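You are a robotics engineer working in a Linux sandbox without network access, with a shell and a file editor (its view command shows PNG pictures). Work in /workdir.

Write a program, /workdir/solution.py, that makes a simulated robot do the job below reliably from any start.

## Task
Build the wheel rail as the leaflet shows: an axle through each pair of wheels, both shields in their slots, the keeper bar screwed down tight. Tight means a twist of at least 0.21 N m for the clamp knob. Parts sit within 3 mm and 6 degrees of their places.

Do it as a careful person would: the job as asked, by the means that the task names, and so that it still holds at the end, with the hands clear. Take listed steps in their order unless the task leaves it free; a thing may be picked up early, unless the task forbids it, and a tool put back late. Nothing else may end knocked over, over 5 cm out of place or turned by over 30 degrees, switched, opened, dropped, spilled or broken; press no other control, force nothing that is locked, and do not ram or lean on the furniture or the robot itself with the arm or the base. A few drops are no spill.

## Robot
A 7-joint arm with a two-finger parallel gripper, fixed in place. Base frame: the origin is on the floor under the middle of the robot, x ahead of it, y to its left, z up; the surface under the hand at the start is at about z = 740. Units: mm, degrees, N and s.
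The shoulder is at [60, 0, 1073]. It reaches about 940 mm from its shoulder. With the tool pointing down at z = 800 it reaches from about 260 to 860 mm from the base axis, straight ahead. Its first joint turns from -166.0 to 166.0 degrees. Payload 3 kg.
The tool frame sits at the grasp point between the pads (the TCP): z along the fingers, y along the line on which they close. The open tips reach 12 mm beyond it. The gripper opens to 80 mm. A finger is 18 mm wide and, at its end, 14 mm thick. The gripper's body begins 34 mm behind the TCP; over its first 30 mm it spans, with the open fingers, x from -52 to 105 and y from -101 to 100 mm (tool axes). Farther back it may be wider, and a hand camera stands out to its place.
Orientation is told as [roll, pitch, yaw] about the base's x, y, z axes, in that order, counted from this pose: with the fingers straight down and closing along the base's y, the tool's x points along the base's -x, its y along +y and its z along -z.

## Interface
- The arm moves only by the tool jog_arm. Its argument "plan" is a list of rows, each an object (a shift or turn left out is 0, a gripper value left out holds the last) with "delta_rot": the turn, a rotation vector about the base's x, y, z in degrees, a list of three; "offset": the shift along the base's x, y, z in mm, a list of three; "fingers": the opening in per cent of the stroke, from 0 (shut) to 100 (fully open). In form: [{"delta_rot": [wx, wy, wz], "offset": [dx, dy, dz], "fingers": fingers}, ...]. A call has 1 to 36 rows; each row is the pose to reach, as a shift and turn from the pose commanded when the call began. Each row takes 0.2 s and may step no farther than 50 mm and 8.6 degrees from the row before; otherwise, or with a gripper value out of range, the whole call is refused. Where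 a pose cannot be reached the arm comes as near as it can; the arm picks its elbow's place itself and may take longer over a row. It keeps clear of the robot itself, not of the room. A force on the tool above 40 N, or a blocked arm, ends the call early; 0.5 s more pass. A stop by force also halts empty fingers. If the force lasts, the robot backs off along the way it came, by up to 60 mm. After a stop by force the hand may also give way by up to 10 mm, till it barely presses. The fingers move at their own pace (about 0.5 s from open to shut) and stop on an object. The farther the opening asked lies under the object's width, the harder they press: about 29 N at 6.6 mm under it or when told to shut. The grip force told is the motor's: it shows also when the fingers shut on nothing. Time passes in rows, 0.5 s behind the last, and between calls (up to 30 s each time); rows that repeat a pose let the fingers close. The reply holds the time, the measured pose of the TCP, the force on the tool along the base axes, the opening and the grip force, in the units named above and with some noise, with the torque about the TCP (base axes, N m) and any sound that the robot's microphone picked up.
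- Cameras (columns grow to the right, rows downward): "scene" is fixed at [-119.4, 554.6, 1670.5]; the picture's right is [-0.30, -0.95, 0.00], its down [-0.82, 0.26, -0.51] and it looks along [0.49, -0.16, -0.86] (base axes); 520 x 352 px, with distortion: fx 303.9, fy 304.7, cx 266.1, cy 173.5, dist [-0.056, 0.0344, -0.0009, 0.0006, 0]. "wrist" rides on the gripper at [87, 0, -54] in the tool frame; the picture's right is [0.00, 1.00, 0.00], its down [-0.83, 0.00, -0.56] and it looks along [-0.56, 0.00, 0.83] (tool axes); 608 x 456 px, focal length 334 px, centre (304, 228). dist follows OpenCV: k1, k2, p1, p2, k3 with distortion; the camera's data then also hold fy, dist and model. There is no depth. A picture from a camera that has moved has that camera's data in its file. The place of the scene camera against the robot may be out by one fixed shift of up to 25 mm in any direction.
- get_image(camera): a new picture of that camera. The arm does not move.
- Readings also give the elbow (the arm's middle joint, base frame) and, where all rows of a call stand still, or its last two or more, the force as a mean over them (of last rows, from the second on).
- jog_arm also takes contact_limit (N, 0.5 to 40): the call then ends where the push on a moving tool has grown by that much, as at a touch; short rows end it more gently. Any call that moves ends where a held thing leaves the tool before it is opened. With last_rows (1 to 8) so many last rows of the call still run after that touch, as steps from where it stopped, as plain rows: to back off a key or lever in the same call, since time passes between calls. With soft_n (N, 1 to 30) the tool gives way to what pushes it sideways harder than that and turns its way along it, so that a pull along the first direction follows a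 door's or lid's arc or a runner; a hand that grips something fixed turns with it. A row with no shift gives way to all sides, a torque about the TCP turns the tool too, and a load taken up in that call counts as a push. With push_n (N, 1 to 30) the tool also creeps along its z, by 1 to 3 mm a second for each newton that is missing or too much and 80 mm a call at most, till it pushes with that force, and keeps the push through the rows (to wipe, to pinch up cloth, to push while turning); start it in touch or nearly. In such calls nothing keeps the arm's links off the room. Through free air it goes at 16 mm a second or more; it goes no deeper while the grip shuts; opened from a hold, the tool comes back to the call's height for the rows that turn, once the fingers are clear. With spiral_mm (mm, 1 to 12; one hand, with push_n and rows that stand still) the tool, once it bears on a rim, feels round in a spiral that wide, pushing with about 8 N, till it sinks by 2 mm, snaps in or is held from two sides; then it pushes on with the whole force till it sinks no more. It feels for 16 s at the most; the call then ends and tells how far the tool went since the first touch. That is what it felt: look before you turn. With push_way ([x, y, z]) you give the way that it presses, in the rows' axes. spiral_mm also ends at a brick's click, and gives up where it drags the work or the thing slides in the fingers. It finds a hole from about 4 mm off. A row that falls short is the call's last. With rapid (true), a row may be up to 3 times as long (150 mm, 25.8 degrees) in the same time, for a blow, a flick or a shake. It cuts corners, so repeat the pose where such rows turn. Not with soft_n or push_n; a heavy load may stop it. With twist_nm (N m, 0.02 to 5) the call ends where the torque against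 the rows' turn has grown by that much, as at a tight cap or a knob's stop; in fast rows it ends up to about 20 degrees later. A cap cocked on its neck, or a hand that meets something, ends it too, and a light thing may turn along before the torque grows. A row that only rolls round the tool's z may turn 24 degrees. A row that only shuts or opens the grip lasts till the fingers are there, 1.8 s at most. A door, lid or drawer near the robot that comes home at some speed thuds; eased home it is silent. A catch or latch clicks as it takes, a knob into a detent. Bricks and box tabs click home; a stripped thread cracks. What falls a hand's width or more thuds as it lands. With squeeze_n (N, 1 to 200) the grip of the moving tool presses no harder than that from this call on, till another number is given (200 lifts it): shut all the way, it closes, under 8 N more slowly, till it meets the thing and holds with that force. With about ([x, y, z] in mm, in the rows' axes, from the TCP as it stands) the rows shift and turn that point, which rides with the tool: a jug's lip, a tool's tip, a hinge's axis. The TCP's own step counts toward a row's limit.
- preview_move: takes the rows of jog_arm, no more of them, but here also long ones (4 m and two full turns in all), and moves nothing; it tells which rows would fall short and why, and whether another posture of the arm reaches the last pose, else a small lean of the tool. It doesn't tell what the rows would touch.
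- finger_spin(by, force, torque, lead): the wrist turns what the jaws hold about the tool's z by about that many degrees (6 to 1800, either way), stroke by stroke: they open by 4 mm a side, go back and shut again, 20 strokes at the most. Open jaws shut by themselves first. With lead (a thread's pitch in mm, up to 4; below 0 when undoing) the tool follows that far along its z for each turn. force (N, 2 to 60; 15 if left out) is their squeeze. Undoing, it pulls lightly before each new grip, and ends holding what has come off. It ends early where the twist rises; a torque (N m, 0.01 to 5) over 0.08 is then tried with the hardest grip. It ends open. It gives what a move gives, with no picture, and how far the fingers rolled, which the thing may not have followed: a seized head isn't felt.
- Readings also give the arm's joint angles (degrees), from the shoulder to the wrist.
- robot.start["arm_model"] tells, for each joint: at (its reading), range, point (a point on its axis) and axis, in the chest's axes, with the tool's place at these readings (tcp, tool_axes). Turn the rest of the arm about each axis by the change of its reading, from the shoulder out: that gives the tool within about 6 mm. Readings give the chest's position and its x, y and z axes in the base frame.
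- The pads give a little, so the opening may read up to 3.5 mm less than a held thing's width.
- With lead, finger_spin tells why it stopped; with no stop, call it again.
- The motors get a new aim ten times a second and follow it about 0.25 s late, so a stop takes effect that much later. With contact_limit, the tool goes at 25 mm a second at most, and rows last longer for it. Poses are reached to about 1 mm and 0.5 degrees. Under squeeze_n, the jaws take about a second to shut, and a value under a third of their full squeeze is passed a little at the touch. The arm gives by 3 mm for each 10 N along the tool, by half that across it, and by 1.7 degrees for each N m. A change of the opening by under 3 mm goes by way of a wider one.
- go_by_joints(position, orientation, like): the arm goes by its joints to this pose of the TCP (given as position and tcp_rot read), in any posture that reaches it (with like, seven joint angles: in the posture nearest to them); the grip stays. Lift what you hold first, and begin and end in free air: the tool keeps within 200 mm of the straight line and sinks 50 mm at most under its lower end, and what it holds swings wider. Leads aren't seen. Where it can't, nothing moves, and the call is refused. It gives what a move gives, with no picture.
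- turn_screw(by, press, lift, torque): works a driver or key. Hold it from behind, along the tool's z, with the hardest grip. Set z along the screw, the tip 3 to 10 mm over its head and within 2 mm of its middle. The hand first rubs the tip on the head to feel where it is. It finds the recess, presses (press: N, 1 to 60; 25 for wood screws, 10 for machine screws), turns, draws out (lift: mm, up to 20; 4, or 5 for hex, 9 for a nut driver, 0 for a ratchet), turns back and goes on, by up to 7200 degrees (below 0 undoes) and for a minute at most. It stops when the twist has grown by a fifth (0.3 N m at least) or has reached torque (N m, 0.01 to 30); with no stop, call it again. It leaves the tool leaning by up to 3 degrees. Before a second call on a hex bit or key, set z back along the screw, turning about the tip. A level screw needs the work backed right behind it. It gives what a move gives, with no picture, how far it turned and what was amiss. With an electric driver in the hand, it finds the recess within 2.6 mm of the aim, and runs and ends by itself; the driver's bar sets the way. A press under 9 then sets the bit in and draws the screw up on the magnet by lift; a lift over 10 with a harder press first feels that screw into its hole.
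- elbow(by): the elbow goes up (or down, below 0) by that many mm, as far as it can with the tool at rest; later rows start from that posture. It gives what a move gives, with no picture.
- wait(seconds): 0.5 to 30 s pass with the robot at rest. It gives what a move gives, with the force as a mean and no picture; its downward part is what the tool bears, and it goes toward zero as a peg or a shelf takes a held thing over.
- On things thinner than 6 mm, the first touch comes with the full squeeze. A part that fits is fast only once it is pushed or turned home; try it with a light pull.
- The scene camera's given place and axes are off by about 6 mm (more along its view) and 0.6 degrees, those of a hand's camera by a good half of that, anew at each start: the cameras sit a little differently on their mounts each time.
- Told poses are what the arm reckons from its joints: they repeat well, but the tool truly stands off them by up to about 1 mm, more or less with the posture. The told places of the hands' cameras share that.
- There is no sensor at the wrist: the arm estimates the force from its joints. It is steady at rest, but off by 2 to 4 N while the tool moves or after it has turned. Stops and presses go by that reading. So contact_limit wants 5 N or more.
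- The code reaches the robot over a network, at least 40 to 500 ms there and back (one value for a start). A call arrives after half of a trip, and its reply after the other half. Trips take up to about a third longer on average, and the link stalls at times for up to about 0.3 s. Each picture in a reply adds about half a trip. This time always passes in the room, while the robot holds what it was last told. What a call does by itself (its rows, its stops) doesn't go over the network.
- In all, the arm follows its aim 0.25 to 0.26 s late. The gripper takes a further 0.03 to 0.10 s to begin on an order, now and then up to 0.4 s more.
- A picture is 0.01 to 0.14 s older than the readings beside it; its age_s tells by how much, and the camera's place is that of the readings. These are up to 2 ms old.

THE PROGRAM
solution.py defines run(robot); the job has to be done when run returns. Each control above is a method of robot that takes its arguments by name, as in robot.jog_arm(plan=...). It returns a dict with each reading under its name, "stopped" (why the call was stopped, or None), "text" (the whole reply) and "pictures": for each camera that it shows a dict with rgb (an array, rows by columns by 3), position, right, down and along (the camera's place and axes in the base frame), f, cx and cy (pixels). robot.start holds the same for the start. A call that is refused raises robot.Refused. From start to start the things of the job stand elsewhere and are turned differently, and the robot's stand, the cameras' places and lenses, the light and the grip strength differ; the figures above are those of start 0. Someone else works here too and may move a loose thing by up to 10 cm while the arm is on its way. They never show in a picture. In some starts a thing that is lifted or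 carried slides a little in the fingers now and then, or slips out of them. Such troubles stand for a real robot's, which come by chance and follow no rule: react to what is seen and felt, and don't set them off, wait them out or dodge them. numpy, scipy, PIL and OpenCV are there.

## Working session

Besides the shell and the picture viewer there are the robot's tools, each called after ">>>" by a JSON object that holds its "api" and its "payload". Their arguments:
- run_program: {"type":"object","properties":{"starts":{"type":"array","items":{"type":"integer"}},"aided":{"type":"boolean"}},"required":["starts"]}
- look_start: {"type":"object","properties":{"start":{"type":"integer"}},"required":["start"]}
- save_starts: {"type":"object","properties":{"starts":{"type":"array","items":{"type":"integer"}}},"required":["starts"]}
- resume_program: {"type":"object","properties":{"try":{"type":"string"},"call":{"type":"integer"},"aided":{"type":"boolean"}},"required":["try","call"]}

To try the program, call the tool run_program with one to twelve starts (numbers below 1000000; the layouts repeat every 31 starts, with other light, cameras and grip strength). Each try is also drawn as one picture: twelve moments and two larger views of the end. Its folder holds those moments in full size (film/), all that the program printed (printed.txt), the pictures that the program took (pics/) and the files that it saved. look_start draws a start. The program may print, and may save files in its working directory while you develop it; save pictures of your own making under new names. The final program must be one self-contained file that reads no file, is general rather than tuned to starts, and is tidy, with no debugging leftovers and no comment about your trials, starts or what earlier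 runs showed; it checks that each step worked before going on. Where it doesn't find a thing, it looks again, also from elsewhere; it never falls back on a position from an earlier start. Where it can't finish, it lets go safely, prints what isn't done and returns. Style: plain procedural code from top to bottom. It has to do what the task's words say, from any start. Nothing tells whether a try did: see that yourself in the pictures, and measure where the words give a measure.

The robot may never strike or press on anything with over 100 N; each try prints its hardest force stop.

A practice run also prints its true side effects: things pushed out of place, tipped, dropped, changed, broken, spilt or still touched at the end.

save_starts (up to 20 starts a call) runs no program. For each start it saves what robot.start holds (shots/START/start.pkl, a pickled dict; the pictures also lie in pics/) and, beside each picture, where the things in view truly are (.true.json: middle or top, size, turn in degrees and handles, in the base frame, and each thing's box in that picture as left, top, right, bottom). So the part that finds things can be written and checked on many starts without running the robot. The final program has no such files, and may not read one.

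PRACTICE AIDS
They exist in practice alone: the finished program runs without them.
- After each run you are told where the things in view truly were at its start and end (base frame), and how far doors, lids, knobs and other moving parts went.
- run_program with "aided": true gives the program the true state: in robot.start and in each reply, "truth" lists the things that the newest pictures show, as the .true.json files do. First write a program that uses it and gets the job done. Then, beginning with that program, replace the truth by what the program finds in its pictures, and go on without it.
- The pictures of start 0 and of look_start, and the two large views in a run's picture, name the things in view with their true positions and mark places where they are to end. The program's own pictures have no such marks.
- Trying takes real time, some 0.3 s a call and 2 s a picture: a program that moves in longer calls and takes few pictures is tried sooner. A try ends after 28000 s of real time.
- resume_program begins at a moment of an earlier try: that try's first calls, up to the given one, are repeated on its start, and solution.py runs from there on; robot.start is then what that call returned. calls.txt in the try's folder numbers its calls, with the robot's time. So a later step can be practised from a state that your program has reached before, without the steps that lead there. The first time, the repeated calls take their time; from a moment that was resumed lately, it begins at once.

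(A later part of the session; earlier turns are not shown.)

View /workdir/view/a.png

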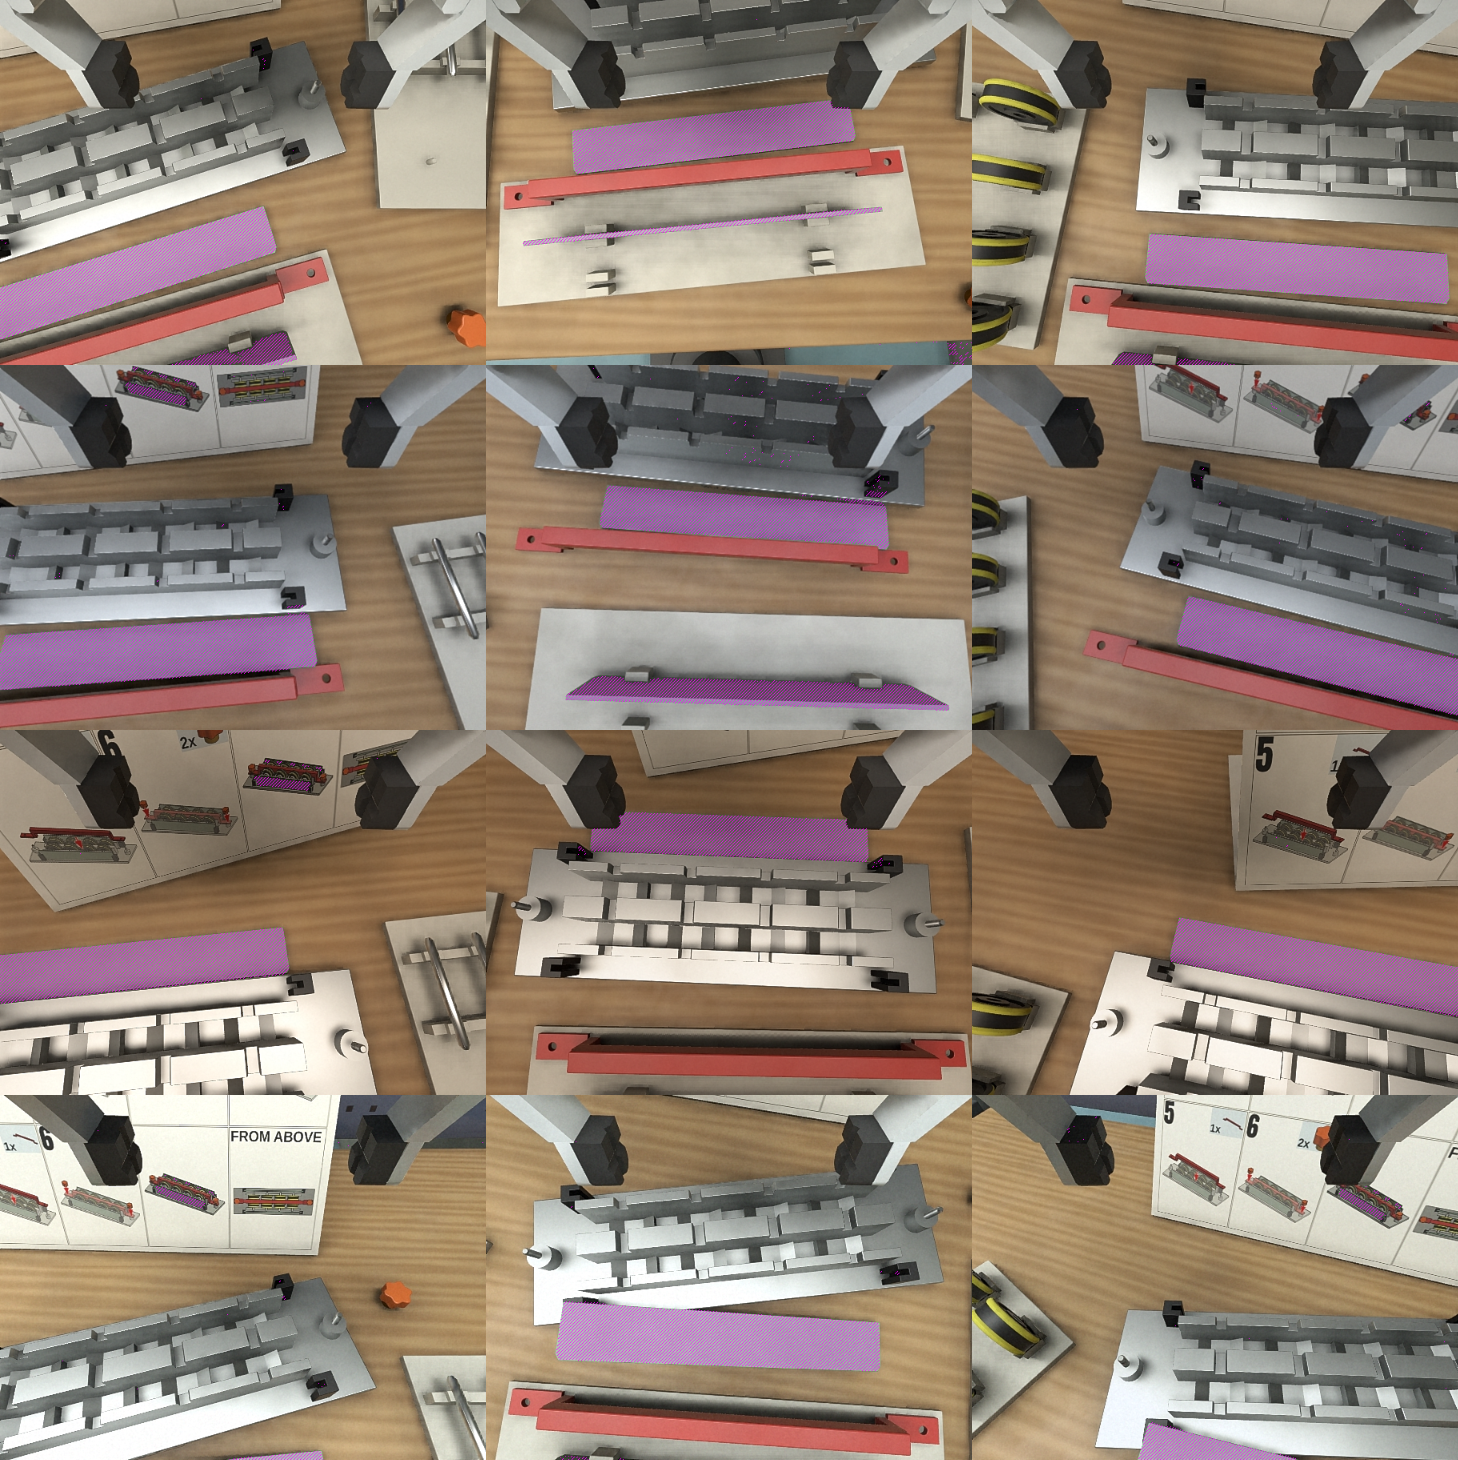

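```bash
cd /workdir; wc -l src/*.py; cat src/a_shapes.py
```

```text
  231 src/a_shapes.py
  356 src/b_vision.py
  265 src/c_motion.py
  286 src/d_find.py
  507 src/e_work.py
   29 src/z_dev.py
 1674 total
"""Builds the wheel rail: wheels, axles, shields, keeper bar and clamp knobs, in that order.

Every thing is a set of convex solids. They serve to measure it by its edges in the wrist
camera's pictures, to tell what hides what, and to keep the hand clear of it.
Units are mm, degrees and N; poses are 4 x 4 matrices.
"""
from itertools import product

import cv2
import numpy as np
from numpy.linalg import inv, norm
from scipy.ndimage import map_coordinates, maximum_filter1d
from scipy.spatial import ConvexHull
from scipy.spatial.transform import Rotation

BENCH_Z = 740.0
SIDES = (-1, 1)
ONE_COLOURED = ('axle', 'shield', 'keeper', 'knob')
UP = np.array([0.0, 0.0, 1.0])


# ---------------------------------------------------------------- poses

def pose(x=0.0, y=0.0, z=0.0, yaw=0.0, pitch=0.0, roll=0.0):
    m = np.eye(4)
    m[:3, :3] = Rotation.from_euler('xyz', [roll, pitch, yaw], degrees=True).as_matrix()
    m[:3, 3] = x, y, z
    return m


def turn(vector):
    return Rotation.from_rotvec(vector, degrees=True).as_matrix()


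def turn_between(a, b):
    """The rotation vector that takes pose a to pose b."""
    return Rotation.from_matrix(b[:3, :3] @ a[:3, :3].T).as_rotvec(degrees=True)


def moved(m, shift, rotation=(0, 0, 0)):
    """The pose shifted, and turned about its own origin."""
    out = m.copy()
    out[:3, :3] = turn(rotation) @ m[:3, :3]
    out[:3, 3] += shift
    return out


def apply(m, points):
    return np.asarray(points, float) @ m[:3, :3].T + m[:3, 3]


def heading(vector):
    return np.degrees(np.arctan2(vector[1], vector[0]))


def tilt(m):
    """The angle between the pose's z and the vertical."""
    return np.degrees(np.arccos(np.clip(m[2, 2], -1, 1)))


def wrap(angle, period=360):
    return (angle + period / 2) % period - period / 2


# ---------------------------------------------------------------- shapes

def grid(xs, ys, zs):
    """All combinations of the coordinates; two of each give a box."""
    return np.array(list(product(*map(np.atleast_1d, (xs, ys, zs)))), float)


def both(value):
    return -value, value


def lathe(axis, profile, centre=(0, 0, 0), count=24):
    """Rings about a coordinate axis, one for each (place on the axis, radius)."""
    a = np.arange(count) * 2 * np.pi / count
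    rings = np.vstack([np.c_[np.full(count, h), r * np.cos(a), r * np.sin(a)] for h, r in profile])
    return np.roll(rings, axis, axis=1) + centre


def border(xs, ys, z, step=45):
    """Points along the sides of a level rectangle."""
    along = [np.linspace(a, b, int((b - a) / step) + 2) for a, b in (xs, ys)]
    return np.vstack([grid(along[0], ys, z), grid(xs, along[1][1:-1], z)])


def depth_outside(shape, points):
    """How far each point lies outside the shape (below 0: inside)."""
    sides = points @ shape['planes'][:, :3].T + shape['planes'][:, 3]
    return np.maximum.reduceat(sides, shape['firsts'], axis=1).min(axis=1)


def make_shape(solids, marks=(), step=1.5):
    """Face planes and edge points of convex solids; marks are (colour, points) to know it by."""
    planes, edges = [], []
    for corners in solids:
        hull = ConvexHull(corners)
        planes.append(np.unique(hull.equations.round(5), axis=0))
        for face, k in product(range(len(hull.simplices)), range(3)):
            other = hull.neighbors[face, k]
            left, right = hull.equations[[face, other], :3]
            if other > face and left @ right < 0.9999:
                a, b = corners[hull.simplices[face, [k - 1, k - 2]]]
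                length = norm(b - a)
                count = max(1, int(length / step))
                points = a + np.outer((np.arange(count) + 0.5) / count, b - a)
                edges.append(np.c_[points, np.tile(np.r_[(b - a) / length, left, right], (count, 1))])
    corners = np.vstack(solids)
    shape = {'planes': np.vstack(planes), 'firsts': np.cumsum([0] + [len(p) for p in planes[:-1]]),
             'low': corners.min(axis=0), 'high': corners.max(axis=0), 'marks': marks}
    edges = np.vstack(edges).reshape(-1, 4, 3)
    point, _, left, right = edges.transpose(1, 0, 2)
    in_the_open = np.minimum(depth_outside(shape, point + 0.1 * left), depth_outside(shape, point + 0.1 * right))
    on_a_flat = depth_outside(shape, point + 0.3 * (left + right)) > 0
    shape['edges'] = edges[(in_the_open > 0) | ~on_a_flat & (depth_outside(shape, point) > -0.05)]
    return shape


def board_marks(xs, ys, z):
    inner, outer = np.array([8, -8]), np.array([-10, 10])
    return [('grey', border(xs + inner, ys + inner, z)), ('wood', border(xs + outer, ys + outer, z))]


STATIONS = (-96, -32, 32, 96)
STUD_X = 178


def frame_shape():
    solids = [grid(both(195), both(61.5), (0, 12))]
    ends = [(-134, -134)] + [(x + s * 4.2, x + s * 5.3) for x in STATIONS for s in SIDES] + [(134, 134)]
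    for ys in (both(8.9), (30.7, 38.4), (-38.4, -30.7)):
        solids.append(grid(both(134), ys, (12, 40.4)))
        for (low_a, top_a), (low_b, top_b) in zip(ends[::2], ends[1::2]):
            solids.append(np.vstack([grid((low_a, low_b), ys, 40.4), grid((top_a, top_b), ys, 49)]))
    post = (((134, 143.2), (42.8, 47.9)), ((134, 143.2), (53.25, 58.4)), ((143.2, 150.8), (42.8, 58.4)))
    solids += [grid(xs, ys, (12, 40.4)) * mirror for xs, ys in post for mirror in grid(SIDES, SIDES, 1)]
    for x in both(STUD_X):
        solids += [lathe(2, ((12, 11), (28.7, 11)), (x, 0, 0)), lathe(2, ((28.7, 2.9), (44.5, 2.9)), (x, 0, 0))]
    posts = grid((-147, -142, -137, 137, 142, 147), (-55, -46, 46, 55), 36)
    return make_shape(solids, board_marks(both(195), both(61.5), 12.1) + [('black', posts)])


def wheel_shape():
    rim = np.array([(4.9, 26.8), (6.2, 27.8), (7.5, 27.9), (8.8, 27.5), (9.7, 26.8), (10, 25.2)])
    solids = [lathe(1, rim * [s, 1], count=48) for s in SIDES] + [lathe(1, ((-4.9, 26.75), (4.9, 26.75)), count=48)]
    return make_shape(solids, [('yellow', lathe(1, ((-7.5, 28), (7.5, 28))))])


WHEEL_SLOTS = grid(both(44), (-93, -31, 31, 93), 39.3)


def wheel_tray_shape():
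    solids = [grid(both(85), both(120), (0, 8))]
    for slot, s in product(WHEEL_SLOTS * [1, 1, 0], SIDES):
        solids.append(grid(both(15), (10.7 * s, 14.7 * s), (8, 20)) + slot)
        solids.append(np.vstack([grid((3 * s, 21 * s), both(10), 8), grid(21 * s, both(10), 18.5)]) + slot)
    return make_shape(solids, board_marks(both(85), both(120), 8.1))


AXLE_SLOTS = grid((-66, -22, 22, 66), 0, 26.3)


def axle_shape():
    return make_shape([lathe(0, ((-46, 2.2), (-42, 4), (42, 4), (46, 2.2)))],
                      [('shiny', grid(np.linspace(-42, 42, 8), 0, 0))], step=0.8)


def axle_board_shape():
    solids = [grid(both(90), (-170, 70), (0, 8.3))] + [grid(both(85), (26 * s, 34 * s), (8.3, 22.4)) for s in SIDES]
    for x, mirror in product(AXLE_SLOTS[:, 0], grid(SIDES, SIDES, 1)):
        solids.append(grid((4.5, 8.3), (26, 34), (22.4, 27)) * mirror + [x, 0, 0])
    return make_shape(solids, board_marks(both(90), (-170, 70), 8.4) + [
        ('plain', grid((-65, 0, 65), (-145, -80), 8.4))])


SHIELD_SLOTS = grid(0, both(21), 28.3)


def shield_shape():
    return make_shape([grid(both(141.7), both(1.9), both(23))],
                      [('green', grid(np.linspace(-136, 136, 18), 0, (-10, 6, 22)))])


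def shield_tray_shape():
    solids = [grid(both(200), (-35, 81), (0, 5.2))]
    for y, mirror in product(SHIELD_SLOTS[:, 1], grid(SIDES, SIDES, 1)):
        solids.append(grid((90, 109.5), (2.6, 9.6), (5.2, 21.2)) * mirror + [0, y, 0])
    return make_shape(solids, board_marks(both(200), (-35, 81), 5.3))


def keeper_shape():
    solids = [grid(both(144), both(7.7), (21.8, 37.7))]
    for s in SIDES:
        solids += [grid((136 * s, 146.5 * s), both(7.7), (0, 30)), grid((146.5 * s, 192 * s), both(10.9), (0, 4.5)),
                   lathe(2, ((3, 3.7), (4.65, 3.7)), (STUD_X * s, 0, 0))]
    inside = np.vstack([grid(np.linspace(-140, 140, 15), both(3), 35), grid((-187, -163, 163, 187), both(6), 2.5)])
    return make_shape(solids, [('red', inside)])


def knob_shape():
    outline = ((14.6, 0.4), (13.9, 1.9), (11.2, 4.6))
    lobe = np.vstack([grid(x, both(y), (10.4, 23.1)) for x, y in outline])
    solids = [apply(pose(yaw=yaw), lobe) for yaw in range(0, 360, 60)]
    solids += [lathe(2, ((10.4, 12.1), (23.1, 12.1))), lathe(2, ((0, 7.8), (10.4, 7.8)))]
    return make_shape(solids, [('orange', lathe(2, ((12, 4), (20, 9.5)), count=6))], step=0.8)


def leaflet_shape():
    """The leaflet on its stand, from the middle of its lower edge."""
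    along = np.linspace(-208, 208, 12)
    return make_shape([np.vstack([grid(both(216), 0, (0, 4)), grid(both(216), 180, (0, 272))])], [
        ('grey', grid(along, 8, 16)), ('grey', grid(along, 56, 88)),
        ('wood', grid(along, -8, 0)), ('wood', grid(both(226), (0, 10, 20), 0))], step=4)


SHAPES = {
    'frame': frame_shape(), 'wheel': wheel_shape(), 'wheel tray': wheel_tray_shape(), 'axle': axle_shape(),
    'axle board': axle_board_shape(), 'shield': shield_shape(), 'shield tray': shield_tray_shape(),
    'keeper': keeper_shape(), 'knob': knob_shape(), 'leaflet': leaflet_shape(),
    'finger': make_shape([grid(both(9), (0, 14), (-8, 11.7)),
                          np.vstack([grid(both(9), (0, 14.5), -8), grid(both(10.5), (0, 26), (-26, -34))])], step=3),
    'open pads': make_shape([grid(both(8.8), ys, (-6.2, 8.75)) * [1, s, 1]
                             for ys in ((40.1, 49.3), (49.32, 54.2)) for s in SIDES]),
    'hand': make_shape([np.vstack([grid(both(18), both(98), -36), grid(both(26), both(102), -50),
                                   grid(both(33), both(102), -100)]),
                        np.vstack([grid((0, 88), both(30), -48), grid((0, 125), both(30), (-80, -100))]),
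                        grid((-52, 0), both(40), (-100, -45)), lathe(2, ((-290, 60), (-100, 60)), count=8)], step=8),
}
```

```bash
cd /workdir; cat src/b_vision.py
```

```text
# ---------------------------------------------------------------- what is known

STATE = {}
THINGS = []
TOOL = {'id': -1, 'kind': 'tool', 'pose': np.eye(4), 'on': None, 'lost': False}


def add_thing(kind, place, on=None):
    """Notes a thing; with `on`, its pose counts from that thing and rides with it."""
    THINGS.append({'id': len(THINGS), 'kind': kind, 'pose': place, 'on': on, 'lost': on is None,
                   'fallen': False, 'placed': False, 'least share': 0.3, 'strokes': 0})
    return THINGS[-1]


def where(thing):
    return where(thing['on']) @ thing['pose'] if thing['on'] else thing['pose']


def set_place(thing, place, on):
    thing['on'], thing['pose'] = on, inv(where(on)) @ place if on else place


def lose(thing):
    """Notes that the thing is not where it was; a part may then lie in any way."""
    thing.update({'lost': True, 'fallen': thing['kind'] in RACKS, 'placed': False})


def things(*kinds):
    return [thing for thing in THINGS if thing['kind'] in kinds]


def the(kind):
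    return things(kind)[0]


def known(thing):
    return not thing['lost'] and (thing['on'] is None or known(thing['on']))


def bodies(among=THINGS, without=()):
    return [(SHAPES[t['kind']], where(t)) for t in among if t not in without and known(t)]


def finger_bodies(tool, opening):
    return [(SHAPES['finger'], tool @ pose(yaw=yaw) @ pose(y=opening / 2)) for yaw in (0, 180)]


# ---------------------------------------------------------------- pictures

WOOD_CHROMA = np.array([0.18, -0.22])
EDGE_MIN = 3.5


def make_view(picture, tool, opening):
    rgb = picture['rgb'].astype(np.float32)
    return {'rgb': rgb, 'tones': 16 * np.sqrt(cv2.GaussianBlur(rgb, (0, 0), 0.6) + 10), 'tool': tool,
            'fingers': finger_bodies(tool, opening), 'f': picture['f'],
            'centre': np.array([picture['cx'], picture['cy']]) - 0.5}


def camera(view):
    return view['tool'] @ STATE['mount']


def project(view, points):
    """Pixels of the points, and which of them lie in the picture."""
    local = apply(inv(camera(view)), points)
    pixels = view['centre'] + view['f'] * local[:, :2] / np.maximum(local[:, 2:], 1)
    size = view['rgb'].shape[1::-1]
    return pixels, (local[:, 2] > 10) & (pixels > 3).all(axis=1) & (pixels < np.subtract(size, 4)).all(axis=1)


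def hidden(points, eye, obstacles, grown=-0.1):
    """Which points have an obstacle, grown by so much, between them and the eye."""
    out = np.zeros(len(points), bool)
    for shape, place in obstacles:
        to_local = inv(place)
        start, end = apply(to_local, points), apply(to_local, eye)
        ray = end - start + 1e-9
        a, b = (shape['low'] - grown - start) / ray, (shape['high'] + grown - start) / ray
        near = ~out & (np.minimum(a, b).max(axis=1).clip(0) < np.maximum(a, b).min(axis=1))
        if near.any():
            normals, offsets = shape['planes'][:, :3], shape['planes'][:, 3] - grown
            at_start, at_end = start[near] @ normals.T + offsets, normals @ end + offsets
            crossing = at_start / (at_start - at_end + 1e-9)
            enter = np.where(at_start > 0, np.where(at_end > 0, 2, crossing), 0)
            leave = np.where((at_start <= 0) & (at_end > 0), crossing, 1)
            out[near] = (np.maximum.reduceat(enter, shape['firsts'], axis=1)
                         < np.minimum.reduceat(leave, shape['firsts'], axis=1)).any(axis=1)
    return out


def in_sight(view, points, obstacles):
    seen = project(view, points)[1]
    eye = camera(view)[:3, 3]
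    seen[seen] = ~hidden(points[seen], eye, view['fingers'], 0.6)
    seen[seen] = ~hidden(points[seen], eye, obstacles)
    return seen


def chroma(view):
    """Log red and log blue against green, and log green."""
    logs = np.log(cv2.GaussianBlur(view['rgb'], (0, 0), 0.7) + 8)
    return np.dstack([logs[..., 0] - logs[..., 1], logs[..., 2] - logs[..., 1], logs[..., 1]])


def balance_colours(views):
    """Takes the bench's wood, the commonest warm colour, as the reference for all colours."""
    pixels = np.vstack([chroma(view)[::4, ::4].reshape(-1, 3) for view in views])
    wood = np.median(pixels[pixels[:, 0] - pixels[:, 1] > 0.3], axis=0)
    for _ in range(3):
        wood = np.median(pixels[norm(pixels[:, :2] - wood[:2], axis=1) < 0.12], axis=0)
    STATE['cast'] = wood - np.r_[WOOD_CHROMA, 0]


def colours(view):
    if 'colours' not in view:
        red, blue, light = (chroma(view) - STATE['cast']).transpose(2, 0, 1)
        grey = np.hypot(red + 0.01, blue - 0.025) < 0.1
        contrast = cv2.morphologyEx(light, cv2.MORPH_GRADIENT, np.ones((7, 7)))
        streaks = sum(cv2.morphologyEx(light, way, np.ones((9, 9))) for way in (cv2.MORPH_TOPHAT, cv2.MORPH_BLACKHAT))
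        view['colours'] = {
            'wood': np.hypot(red - WOOD_CHROMA[0], blue - WOOD_CHROMA[1]) < 0.11,
            'grey': grey & (light > -0.8), 'black': (light < -0.7) & (np.hypot(red, blue) < 0.2),
            'plain': grey & (contrast < 0.12),
            'shiny': (cv2.blur(streaks, (5, 5)) > 0.13) & (np.hypot(red, blue) < 0.22),
            'yellow': (blue < -0.25) & (red < -0.25 * blue), 'green': (red < -0.065) & (blue < -0.3 * red),
            'orange': (red > 0.36) & (blue < -0.4 * red), 'red': (red > 0.3) & (blue > -0.3 * red)}
    return view['colours']


def coloured(view, colour, points):
    column, row = project(view, points)[0].round().astype(int).T
    return colours(view)[colour][row, column]


def colour_share(thing, views):
    """The share of a thing's marks in sight that show its colour."""
    hits, obstacles = [], bodies(without=[thing] if thing['kind'] in ONE_COLOURED else [])
    for view, (colour, marks) in product(views, SHAPES[thing['kind']]['marks']):
        points = apply(where(thing), marks)
        hits += list(coloured(view, colour, points[in_sight(view, points, obstacles)]))
    return np.mean(hits) if len(hits) > 2 else 0.0


# ---------------------------------------------------------------- finding things roughly

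CELL = 4
CELL_XS, CELL_YS = np.arange(-400, 1100, CELL), np.arange(-1000, 1050, CELL)


def uncovered(view, covers):
    """1 in the pixels that neither the fingers nor the covers take up, else 0."""
    free = np.ones(view['rgb'].shape[:2], np.float32)
    for shape, place in view['fingers'] + covers:
        points = apply(place, shape['edges'][:, 0])
        pixels, inside = project(view, points[apply(inv(camera(view)), points)[:, 2] > 10])
        if inside.any():
            outline = cv2.convexHull(pixels.astype(np.int32))
            cv2.fillConvexPoly(free, outline, 0)
            cv2.polylines(free, [outline], True, 0, 7)
    return free


def plan_map(views, frees, colour, z, doubt=0.1):
    """Seen from above: how far the views agree that the colour lies at that height."""
    total, count = 0.3 * doubt, doubt
    cells = np.array([[0, CELL, CELL_XS[0]], [CELL, 0, CELL_YS[0]], [0, 0, z], [0, 0, 1]])
    for view, free in zip(views, frees):
        lens = np.array([[view['f'], 0, view['centre'][0]], [0, view['f'], view['centre'][1]], [0, 0, 1]])
        layers = cv2.warpPerspective(np.dstack([colours(view)[colour] * free, free]),
                                     lens @ inv(camera(view))[:3] @ cells, (len(CELL_YS), len(CELL_XS)),
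                                     flags=cv2.INTER_LINEAR | cv2.WARP_INVERSE_MAP)
        total, count = total + layers[..., 0], count + layers[..., 1]
    return total / np.maximum(count, 3 * doubt)


def likely_places(marks, views, covers, z, yaws, count=3):
    """The level poses at height z at which the views best show the marks, with their scores."""
    margin = 300 // CELL
    rows, columns = len(CELL_XS), len(CELL_YS)
    frees = [uncovered(view, covers) for view in views]
    maps = {(colour, h): np.pad((plan_map(views, frees, colour, z + h) * 100).astype(np.int16), margin)
            for colour, points in marks for h in set(points[:, 2])}
    best, best_yaw = np.zeros((rows, columns), np.int16), np.zeros((rows, columns))
    for yaw in yaws:
        score = np.zeros_like(best)
        for colour, points in marks:
            cells = (apply(pose(yaw=yaw), points)[:, :2] / CELL).round().astype(int) + margin
            for (i, j), h in zip(cells, points[:, 2]):
                score += maps[colour, h][i:i + rows, j:j + columns]
        best_yaw[score > best] = yaw
        best = np.maximum(best, score)
    places = []
    for _ in range(count):
        i, j = np.unravel_index(best.argmax(), best.shape)
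        score = best[i, j] / 100 / sum(len(points) for _, points in marks)
        places.append((score, pose(CELL_XS[i], CELL_YS[j], z, best_yaw[i, j])))
        cv2.circle(best, (int(j), int(i)), 24 // CELL, 0, -1)
    return places


def unexplained(view, kind):
    """1 in the pixels where no known thing could be taken for a part of that kind, else 0."""
    free = uncovered(view, bodies(things(kind, 'leaflet')))
    if kind == 'axle':
        for thing in filter(known, THINGS):
            for column, row in visible_edges(thing, view)[1].round().astype(int).tolist():
                cv2.circle(free, (column, row), 4, 0, -1)
    return free


def likely_poses(kind, views, avoid=(), count=8):
    """The poses, however turned, at which the views best show a part's colour, with their scores.
    They are bred from random tries, away from the places to avoid."""
    chance = np.random.default_rng(0)
    colour, edges = SHAPES[kind]['marks'][0][0], chance.permutation(SHAPES[kind]['edges'])[:90]
    marks = edges[:, 0] - (1.3 if kind == 'axle' else 0.6) * (edges[:, 2] + edges[:, 3])
    frees = [unexplained(view, kind) for view in views]
    corner = np.array([CELL_XS[0], CELL_YS[0], STATE['bench'] - 2])
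    volume = np.dstack([plan_map(views, frees, colour, corner[2] + z, 1) for z in range(0, 120, CELL)])
    cells = np.argwhere(volume > 0.4)
    for place in avoid:
        cells = cells[norm((corner + CELL * cells - place[:3, 3])[:, :2], axis=1) > 70]
    if not len(cells):
        return []
    weights = volume[tuple(cells.T)].astype(float) ** 10
    angles = np.c_[chance.uniform(-180, 180, 20000), chance.laplace(0, 12, 20000), chance.uniform(-180, 180, 20000)]
    tries = np.c_[corner + CELL * chance.choice(cells, 20000, p=weights / weights.sum()), angles]
    tries[:, :3] -= Rotation.from_euler('xyz', angles, degrees=True).apply(chance.choice(marks, 20000))

    def score(numbers):
        turns = Rotation.from_euler('xyz', numbers[:, 3:], degrees=True).as_matrix()
        points = (turns @ marks.T + (numbers[:, :3] - corner)[..., None]) / CELL
        return map_coordinates(volume, points.transpose(1, 0, 2), order=1).mean(axis=1)

    tries = tries[np.argsort(-score(tries))[:400]]
    sizes = norm([marks[:, [1, 2]], marks[:, [0, 2]], marks[:, [0, 1]]], axis=2).max(axis=1)
    for step in np.geomspace(8, 0.7, 16):
        brood = tries + chance.normal(0, step, (16, *tries.shape)) * np.r_[0.6, 0.6, 0.6, np.degrees(1 / sizes)]
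        brood[0] = tries
        scores = score(brood.reshape(-1, 6)).reshape(16, -1)
        tries = brood[scores.argmax(axis=0), np.arange(len(tries))]
    poses, scores = [], scores.max(axis=0)
    for k in np.argsort(-scores):
        place = pose(*tries[k, :3], *tries[k, :2:-1])
        apart = [depth_outside(SHAPES[kind], apply(inv(other) @ place, marks)).max() for _, other in poses]
        if len(poses) < count and min(apart, default=np.inf) > 5:
            poses.append((scores[k], place))
    return poses


# ---------------------------------------------------------------- measuring things by their edges

def visible_edges(thing, view):
    """Points on the edges and outlines that the view shows, with their pixels and normals."""
    place, edges = where(thing), SHAPES[thing['kind']]['edges']
    to_eye = apply(inv(place), camera(view)[:3, 3]) - edges[:, 0]
    left, right = ((edges[:, side] * to_eye).sum(axis=1) > 0 for side in (2, 3))
    sharp = (edges[:, 2] * edges[:, 3]).sum(axis=1) < 0.7
    edges = edges[(left != right) | sharp & left]
    points = apply(place, edges[:, 0])
    pixels = project(view, points)[0]
    along = project(view, apply(place, edges[:, 0] + 0.1 * edges[:, 1]))[0] - pixels
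    along /= norm(along, axis=1, keepdims=True) + 1e-12
    spacing = np.where(abs(along) > 0.7, 4, 2)
    keep = np.unique(np.c_[pixels // spacing, spacing], axis=0, return_index=True)[1]
    keep = keep[in_sight(view, points[keep], bodies())]
    return points[keep], pixels[keep], along[keep, ::-1] * [1, -1]


def edge_profiles(view, pixels, normals, reach):
    """The strength of edges across each pixel, in half pixels from -reach to reach."""
    steps = np.arange(-2 * reach - 1, 2 * reach + 2) / 2
    tones = 0
    for aside in (-1.5, 0, 1.5):
        at = (pixels + normals[:, ::-1] * [aside, -aside])[:, None] + normals[:, None] * steps[:, None]
        tones = tones + cv2.remap(view['tones'], at.astype(np.float32), None, cv2.INTER_CUBIC,
                                  borderMode=cv2.BORDER_REPLICATE) / 3
    return norm(tones[:, 2:] - tones[:, :-2], axis=2)


def nearest_edges(profiles):
    """For each profile: the offset in pixels of its clearest edge, and whether there is one."""
    before, here, after = profiles[:, :-2], profiles[:, 1:-1], profiles[:, 2:]
    offsets = (np.arange(here.shape[1]) - here.shape[1] // 2) / 2
    peaks = (here >= before) & (here > after) & (here > EDGE_MIN)
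    best = np.arange(len(here)), (peaks * np.sqrt(here) / (1 + (offsets / offsets[-1]) ** 2)).argmax(axis=1)
    curve = np.minimum(before[best] - 2 * here[best] + after[best], -1e-6)
    return offsets[best[1]] + 0.25 * (before[best] - after[best]) / curve * peaks[best], peaks[best]


def edge_evidence(thing, views, axes, reach):
    """Edge profiles, and how each edge shifts with the thing (6 columns) and with the camera (6 more)."""
    profiles, slopes = [np.zeros((0, 4 * reach + 1))], [np.zeros((0, 12))]
    for view in views:
        points, pixels, normals = visible_edges(thing, view)
        if len(points):
            eye = camera(view)
            local = apply(inv(eye), points)
            pull = np.c_[normals, -(normals * local[:, :2]).sum(axis=1) / local[:, 2]] * view['f'] / local[:, 2:]
            world = pull @ eye[:3, :3].T
            lever = np.radians(np.cross(points - where(thing)[:3, 3], world))
            in_tool = -world @ view['tool'][:3, :3]
            tool_lever = np.radians(np.cross(apply(inv(view['tool']), points), in_tool))
            slopes.append(np.c_[world @ axes, lever @ axes, in_tool, tool_lever])
            profiles.append(edge_profiles(view, pixels, normals, reach))
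    return np.vstack(profiles), np.vstack(slopes)


def best_guess(profiles, slopes, spread):
    """Tries many small changes of pose and returns the one that lays most edges on edges."""
    chance = np.random.default_rng(0)
    some = chance.permutation(len(slopes))[:400]
    strength, slopes = profiles[some] / (profiles[some] + 2 * EDGE_MIN), slopes[some]
    middle, best = strength.shape[1] // 2, np.zeros(len(spread))
    for scale in (1, 0.4, 0.15):
        width = 1 + 2 * int(0.25 * scale * np.median(norm(slopes * spread, axis=1)))
        blurred = cv2.blur(maximum_filter1d(strength, width, axis=1), (width, 1))
        tries = (best + chance.uniform(-scale, scale, (1500, len(spread))) * spread).clip(-spread, spread)
        tries[0] = best
        columns = (2 * tries @ slopes.T + middle).round().astype(int).clip(0, 2 * middle)
        scores = blurred[np.arange(len(slopes)), columns].mean(axis=1)
        best = tries[(scores - 0.004 * ((tries / spread) ** 2).sum(axis=1)).argmax()]
    return best


def fit(thing, views, spread, axes=np.eye(3), mount_spread=(1e-4,) * 6):
    """Moves the thing, by about the spread at most (3 shifts, 3 turns), till its edges lie on those
    in the views, and with a mount spread the camera too. Returns the share of its edges found."""
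    spread, total = np.r_[spread, mount_spread], np.zeros(12)
    share = 0.0
    for reach in (30, 4, 3, 2, 2):
        profiles, slopes = edge_evidence(thing, views, axes, reach)
        if len(slopes) < 12:
            return 0.0
        if reach > 4:
            change = best_guess(profiles, slopes, spread)
        else:
            offsets, found = nearest_edges(profiles)
            change, prior = np.zeros(12), (3 / spread) ** 2
            for _ in range(5):
                weighted = slopes.T * found / (1 + ((offsets - slopes @ change) * 4 / reach) ** 2)
                change = np.linalg.solve(weighted @ slopes + np.diag(prior), weighted @ offsets - prior * total)
            share = np.mean(found & (abs(offsets - slopes @ change) < 0.8))
        total += change
        set_place(thing, moved(where(thing), axes @ change[:3], axes @ change[3:6]), thing['on'])
        STATE['mount'] = moved(np.eye(4), change[6:9], change[9:]) @ STATE['mount']
    return share


def level(shift, yaw, height=0.01, tilt=0.001):
    """The spread for a thing that stands on something level."""
    return shift, shift, height, tilt, tilt, yaw
```

```bash
cd /workdir; cat src/c_motion.py
```

```text
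# ---------------------------------------------------------------- where the hand can be

DOWN = np.diag([-1.0, 1.0, -1.0, 1.0])
SHOULDER = np.array([60.0, 0.0, 1073.0])
UPPER_ARM, FOREARM = 326.6, 392.8
WRIST_RANGE = (-105, 195)
CARRY_Z = 882
BOARD_TOPS = {'frame': 12, 'wheel tray': 8, 'axle board': 8.3, 'shield tray': 5.2}


class Trouble(Exception):
    """A step did not go as it should."""


class Blocked(Trouble):
    """A part cannot be had for now."""


def tool_pose(radius, bearing, z, roll, lean_x, lean_y):
    """The tool's pose from its place, roll and lean, counted round the shoulder."""
    upright = pose(radius, 0, z, roll) @ DOWN
    return pose(*SHOULDER[:2], yaw=bearing) @ moved(upright, 0, (lean_x, lean_y, 0))


def tool_numbers(tool):
    """The reverse of tool_pose."""
    bearing = heading(tool[:3, 3] - SHOULDER)
    local = inv(pose(*SHOULDER[:2], yaw=bearing)) @ tool @ DOWN
    axis = np.cross(UP, local[:3, 2])
    lean = axis / (norm(axis) + 1e-12) * np.degrees(np.arctan2(norm(axis), local[2, 2]))
    middle = np.mean(WRIST_RANGE)
    roll = middle + wrap(heading(turn(-lean) @ local[:3, 0]) - middle)
    return np.array([local[0, 3], bearing, local[2, 3], roll, lean[0], lean[1]])


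def distance_out(place):
    return norm((place[:3, 3] - SHOULDER)[:2])


def within_reach(tool):
    """Whether the arm's length and its last two joints allow the pose, with the elbow up."""
    axis = tool[:3, 2]
    last_joint = tool[:3, 3] - 207 * axis - SHOULDER
    across = last_joint - last_joint @ axis * axis
    wrist = last_joint - 88 * across / norm(across)
    stretch, out = norm(wrist), norm(wrist[:2])
    if not (218 < stretch < 714 and norm(last_joint[:2]) > 230):
        return False
    at_wrist = np.degrees(np.arccos((FOREARM ** 2 + stretch ** 2 - UPPER_ARM ** 2) / (2 * FOREARM * stretch)))
    forearm = pose(yaw=heading(wrist), pitch=at_wrist + 12 - heading((out, wrist[2])))[:3, 0]
    bend = heading((forearm @ axis, forearm @ across / norm(across)))
    return bend > -25 and WRIST_RANGE[0] < tool_numbers(tool)[3] < WRIST_RANGE[1]


def held():
    return [thing for thing in THINGS if thing['on'] is TOOL]


def too_near(body, other, margin):
    for (shape, place), (other_shape, other_place) in ((body, other), (other, body)):
        points = apply(inv(other_place) @ place, shape['edges'][:, 0])
        points = points[((points > other_shape['low'] - margin) & (points < other_shape['high'] + margin)).all(axis=1)]
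        if len(points) and depth_outside(other_shape, points).min() < margin:
            return True
    return False


def bounds(body):
    shape, place = body
    corners = apply(place, grid(*zip(shape['low'], shape['high'])))
    return corners.min(axis=0), corners.max(axis=0)


def lowest_point(movers):
    return min(apply(place, shape['edges'][:, 0])[:, 2].min() for shape, place in movers)


def all_clear(movers, without, margin):
    """Whether the bodies keep the margin from all known things but those left out."""
    boxes = [bounds(mover) for mover in movers]
    for body in bodies(without=without):
        low, high = bounds(body)
        for mover, (mover_low, mover_high) in zip(movers, boxes):
            if (mover_low < high + margin).all() and (low < mover_high + margin).all():
                if too_near(mover, body, margin):
                    return False
    return True


def floor_under(place):
    """The height of the bench, or of the board on it, under the place."""
    spot = np.array([[*place[:2, 3], STATE['bench'] + 1]])
    return STATE['bench'] + max([0] + [top for kind, top in BOARD_TOPS.items() if known(the(kind))
                                       and depth_outside(SHAPES[kind], apply(inv(where(the(kind))), spot)) < 0])


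def over_bench(tool, margin=15):
    """Whether the hand and the wrist keep inside the bench's ends, where a wall may stand."""
    local = inv(STATE['bench middle']) @ tool
    hand = abs(apply(local, SHAPES['hand']['edges'][:, 0])[:, 0]).max()
    wrist = abs(apply(local, (0, 0, -230))[0]) + 115
    return max(hand, wrist) + margin < STATE['bench length'] / 2


def hand_fits(tool, opening, without=(), margin=0.3):
    hand = finger_bodies(tool, opening) + [(SHAPES['hand'], tool)]
    return (within_reach(tool) and over_bench(tool) and lowest_point(hand) > STATE['bench']
            and all_clear(hand, held() + list(without), margin))


# ---------------------------------------------------------------- moving

def note(reply):
    roll, pitch, yaw = reply['tcp_rot']
    TOOL['pose'] = pose(*reply['position'], yaw, pitch, roll) @ DOWN
    STATE['reply'], STATE['opening'] = reply, reply['opening']


def follow(path, openings=None, **options):
    """Runs through the poses, one a row. Returns False where a touch that was asked for ends it."""
    openings = openings or [None] * len(path)
    for first in range(0, len(path), 36):
        rows = []
        for goal, opening in zip(path[first:first + 36], openings[first:]):
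            rows.append({'offset': (goal - STATE['aim'])[:3, 3].tolist(),
                         'delta_rot': turn_between(STATE['aim'], goal).tolist()})
            if opening is not None:
                rows[-1]['fingers'] = min(100.0, opening / 0.8)
        note(STATE['robot'].jog_arm(plan=rows, **options))
        stopped = STATE['reply']['stopped']
        if stopped and 'left the tool' in stopped:
            note(STATE['robot'].wait(seconds=0.5))
            STATE['aim'] = TOOL['pose']
            if not held():
                return follow(path[first:], openings[first:], **options)
        reached = TOOL['pose']
        miss, miss_turn = (reached - goal)[:3, 3], turn_between(goal, reached)
        trace(len(rows), options, miss, miss_turn)  #DEV
        astray = norm(miss) > 6 or norm(miss_turn) > 4
        drift = 0 if 'contact_limit' in options else 0.3
        STATE['aim'] = reached if stopped or astray and drift else moved(goal, drift * miss, drift * miss_turn)
        for part in held():
            if STATE['opening'] < part['width'] / 3:
                set_place(part, where(part), None)
                lose(part)
                raise Trouble(f"the {part['kind']} has slipped out of the fingers")
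        if stopped or astray:
            if 'contact_limit' in options:
                return False
            STATE['mishaps'] += 1
            raise Blocked(f"a move fell short ({stopped or 'out of reach'})")
    return True


def line(start, goal, step):
    shift, rotation = (goal - start)[:3, 3], turn_between(start, goal)
    count = int(max(norm(shift) / step, norm(rotation) / 7.5)) + 1
    return [moved(start, shift * k / count, rotation * k / count) for k in range(1, count + 1)]


def move(goal, step=30):
    follow(line(STATE['aim'], goal, step) + [goal])


def feel(goal, force=7, step=4):
    """Goes slowly to the goal. Returns False where the tool meets something first."""
    return follow(line(STATE['aim'], goal, step), contact_limit=force)


def set_fingers(opening, **options):
    follow([STATE['aim']] * 2, [opening] * 2, **options)


def raised(tool, z=CARRY_Z):
    return moved(tool, UP * max(0, z - tool[2, 3]))


def straighten_arm():
    """Brings the elbow back over the arm where it has wandered aside."""
    if abs(STATE['reply']['joint angles'][2]) > 40:
        move(raised(STATE['aim'], 950))
        reply, (_, bearing, _, roll, _, _) = STATE['reply'], tool_numbers(TOOL['pose'])
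        note(STATE['robot'].go_by_joints(position=reply['position'], orientation=reply['tcp_rot'],
                                         like=[bearing, 0, 0, 130, 0, 40, -roll]))
        STATE['aim'] = TOOL['pose']
        log('straightened', reply['joint angles'], STATE['reply']['joint angles'])  #DEV


def travel(goal, opening=None):
    """Goes up, round the shoulder and down to the goal, drawing in to pass what stands in the way."""
    if not held() and STATE['reply']['grip_force'] > 5 and STATE['opening'] > 2:
        set_fingers(STATE['opening'] + 6)
    straighten_arm()
    start, end = raised(STATE['aim']), raised(goal)
    a, b = tool_numbers(start), tool_numbers(end)
    for drawn_in in (0, 60, 130, 220):
        count = 1
        while True:
            way = [tool_pose(*(a + (b - a) * t - [drawn_in * np.sin(np.pi * t), 0, 0, 0, 0, 0]))
                   for t in np.linspace(0, 1, count + 1)]
            longest = max(max(norm((q - p)[:3, 3]) / 45, norm(turn_between(p, q)) / 8) for p, q in zip(way, way[1:]))
            if longest < 1 and count >= max(abs(b - a)[3] / 16, drawn_in / 20):
                break
            count = int(count * max(longest, 1)) + 1
        if all(hand_fits(step, 80, margin=10) for step in way[2:-2]):
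            break
    path = line(STATE['aim'], start, 30) + way[1:] + line(end, goal, 30) + [goal]
    rising = len(line(STATE['aim'], start, 30))
    follow(path, [None] * rising + [None if held() else opening] * (len(path) - rising))


def approach(goal, opening):
    """Goes straight to a goal close by, else from above."""
    if norm((goal - STATE['aim'])[:3, 3]) < 45 and STATE['reply']['grip_force'] < 5:
        move(goal)
    else:
        travel(moved(goal, UP * 22), opening)
        if not feel(goal, 9):
            raise Trouble('the fingers met something on the way down')


def snap():
    picture = STATE['robot'].get_image(camera='wrist')['pictures']['wrist']
    tool = TOOL['pose'].copy()
    tool[:3, :3] = camera_axes(picture) @ STATE['told mount'][:3, :3].T
    keep(tool)  #DEV
    return make_view(picture, tool, STATE['opening'])


def camera_axes(picture):
    return Rotation.from_matrix(np.array([picture['right'], picture['down'], picture['along']]).T).as_matrix()


def viewpoint(place, across, height):
    """The tool's pose for a picture from above the place, or as near to that as the arm gets; else None."""
    bearing = heading(place[:3, 3] - SHOULDER)
    for aside, (pitch, back) in product((0, 20, -20, 35, -35),
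                                        ((26, 0), (26, -60), (15, 50), (15, -110), (0, 120), (-15, 200))):
        eye = pose(*place[:2, 3], STATE['bench'], bearing, roll=aside) @ pose(-back, 0, height, across, pitch) @ DOWN
        tool = eye @ pose(*-STATE['mount'][:3, 3])
        if hand_fits(tool, 80, margin=8):
            return tool
    return None


def look_from(tool):
    if tool is None:
        raise Blocked('a place to look at is out of reach')
    travel(tool, 80)
    return snap()


def look_down_on(thing, height=255):
    """A picture from above, with a long thing's length across it."""
    place = where(thing)
    across = wrap(heading(place[:3, 0]) + 90 - heading(place[:3, 3] - SHOULDER), 180)
    return look_from(viewpoint(place, across * (thing['kind'] in ('frame', 'shield', 'keeper')), height))


def look_around(place):
    """Pictures of the place from three sides."""
    middle = pose(*place[:3, 3], heading(place[:3, 3] - SHOULDER))
    tools = [viewpoint(middle @ pose(x, y), 0, 265) for x, y in ((35, -100), (-80, 0), (35, 100))]
    return [look_from(tool) for tool in tools if tool is not None]
```

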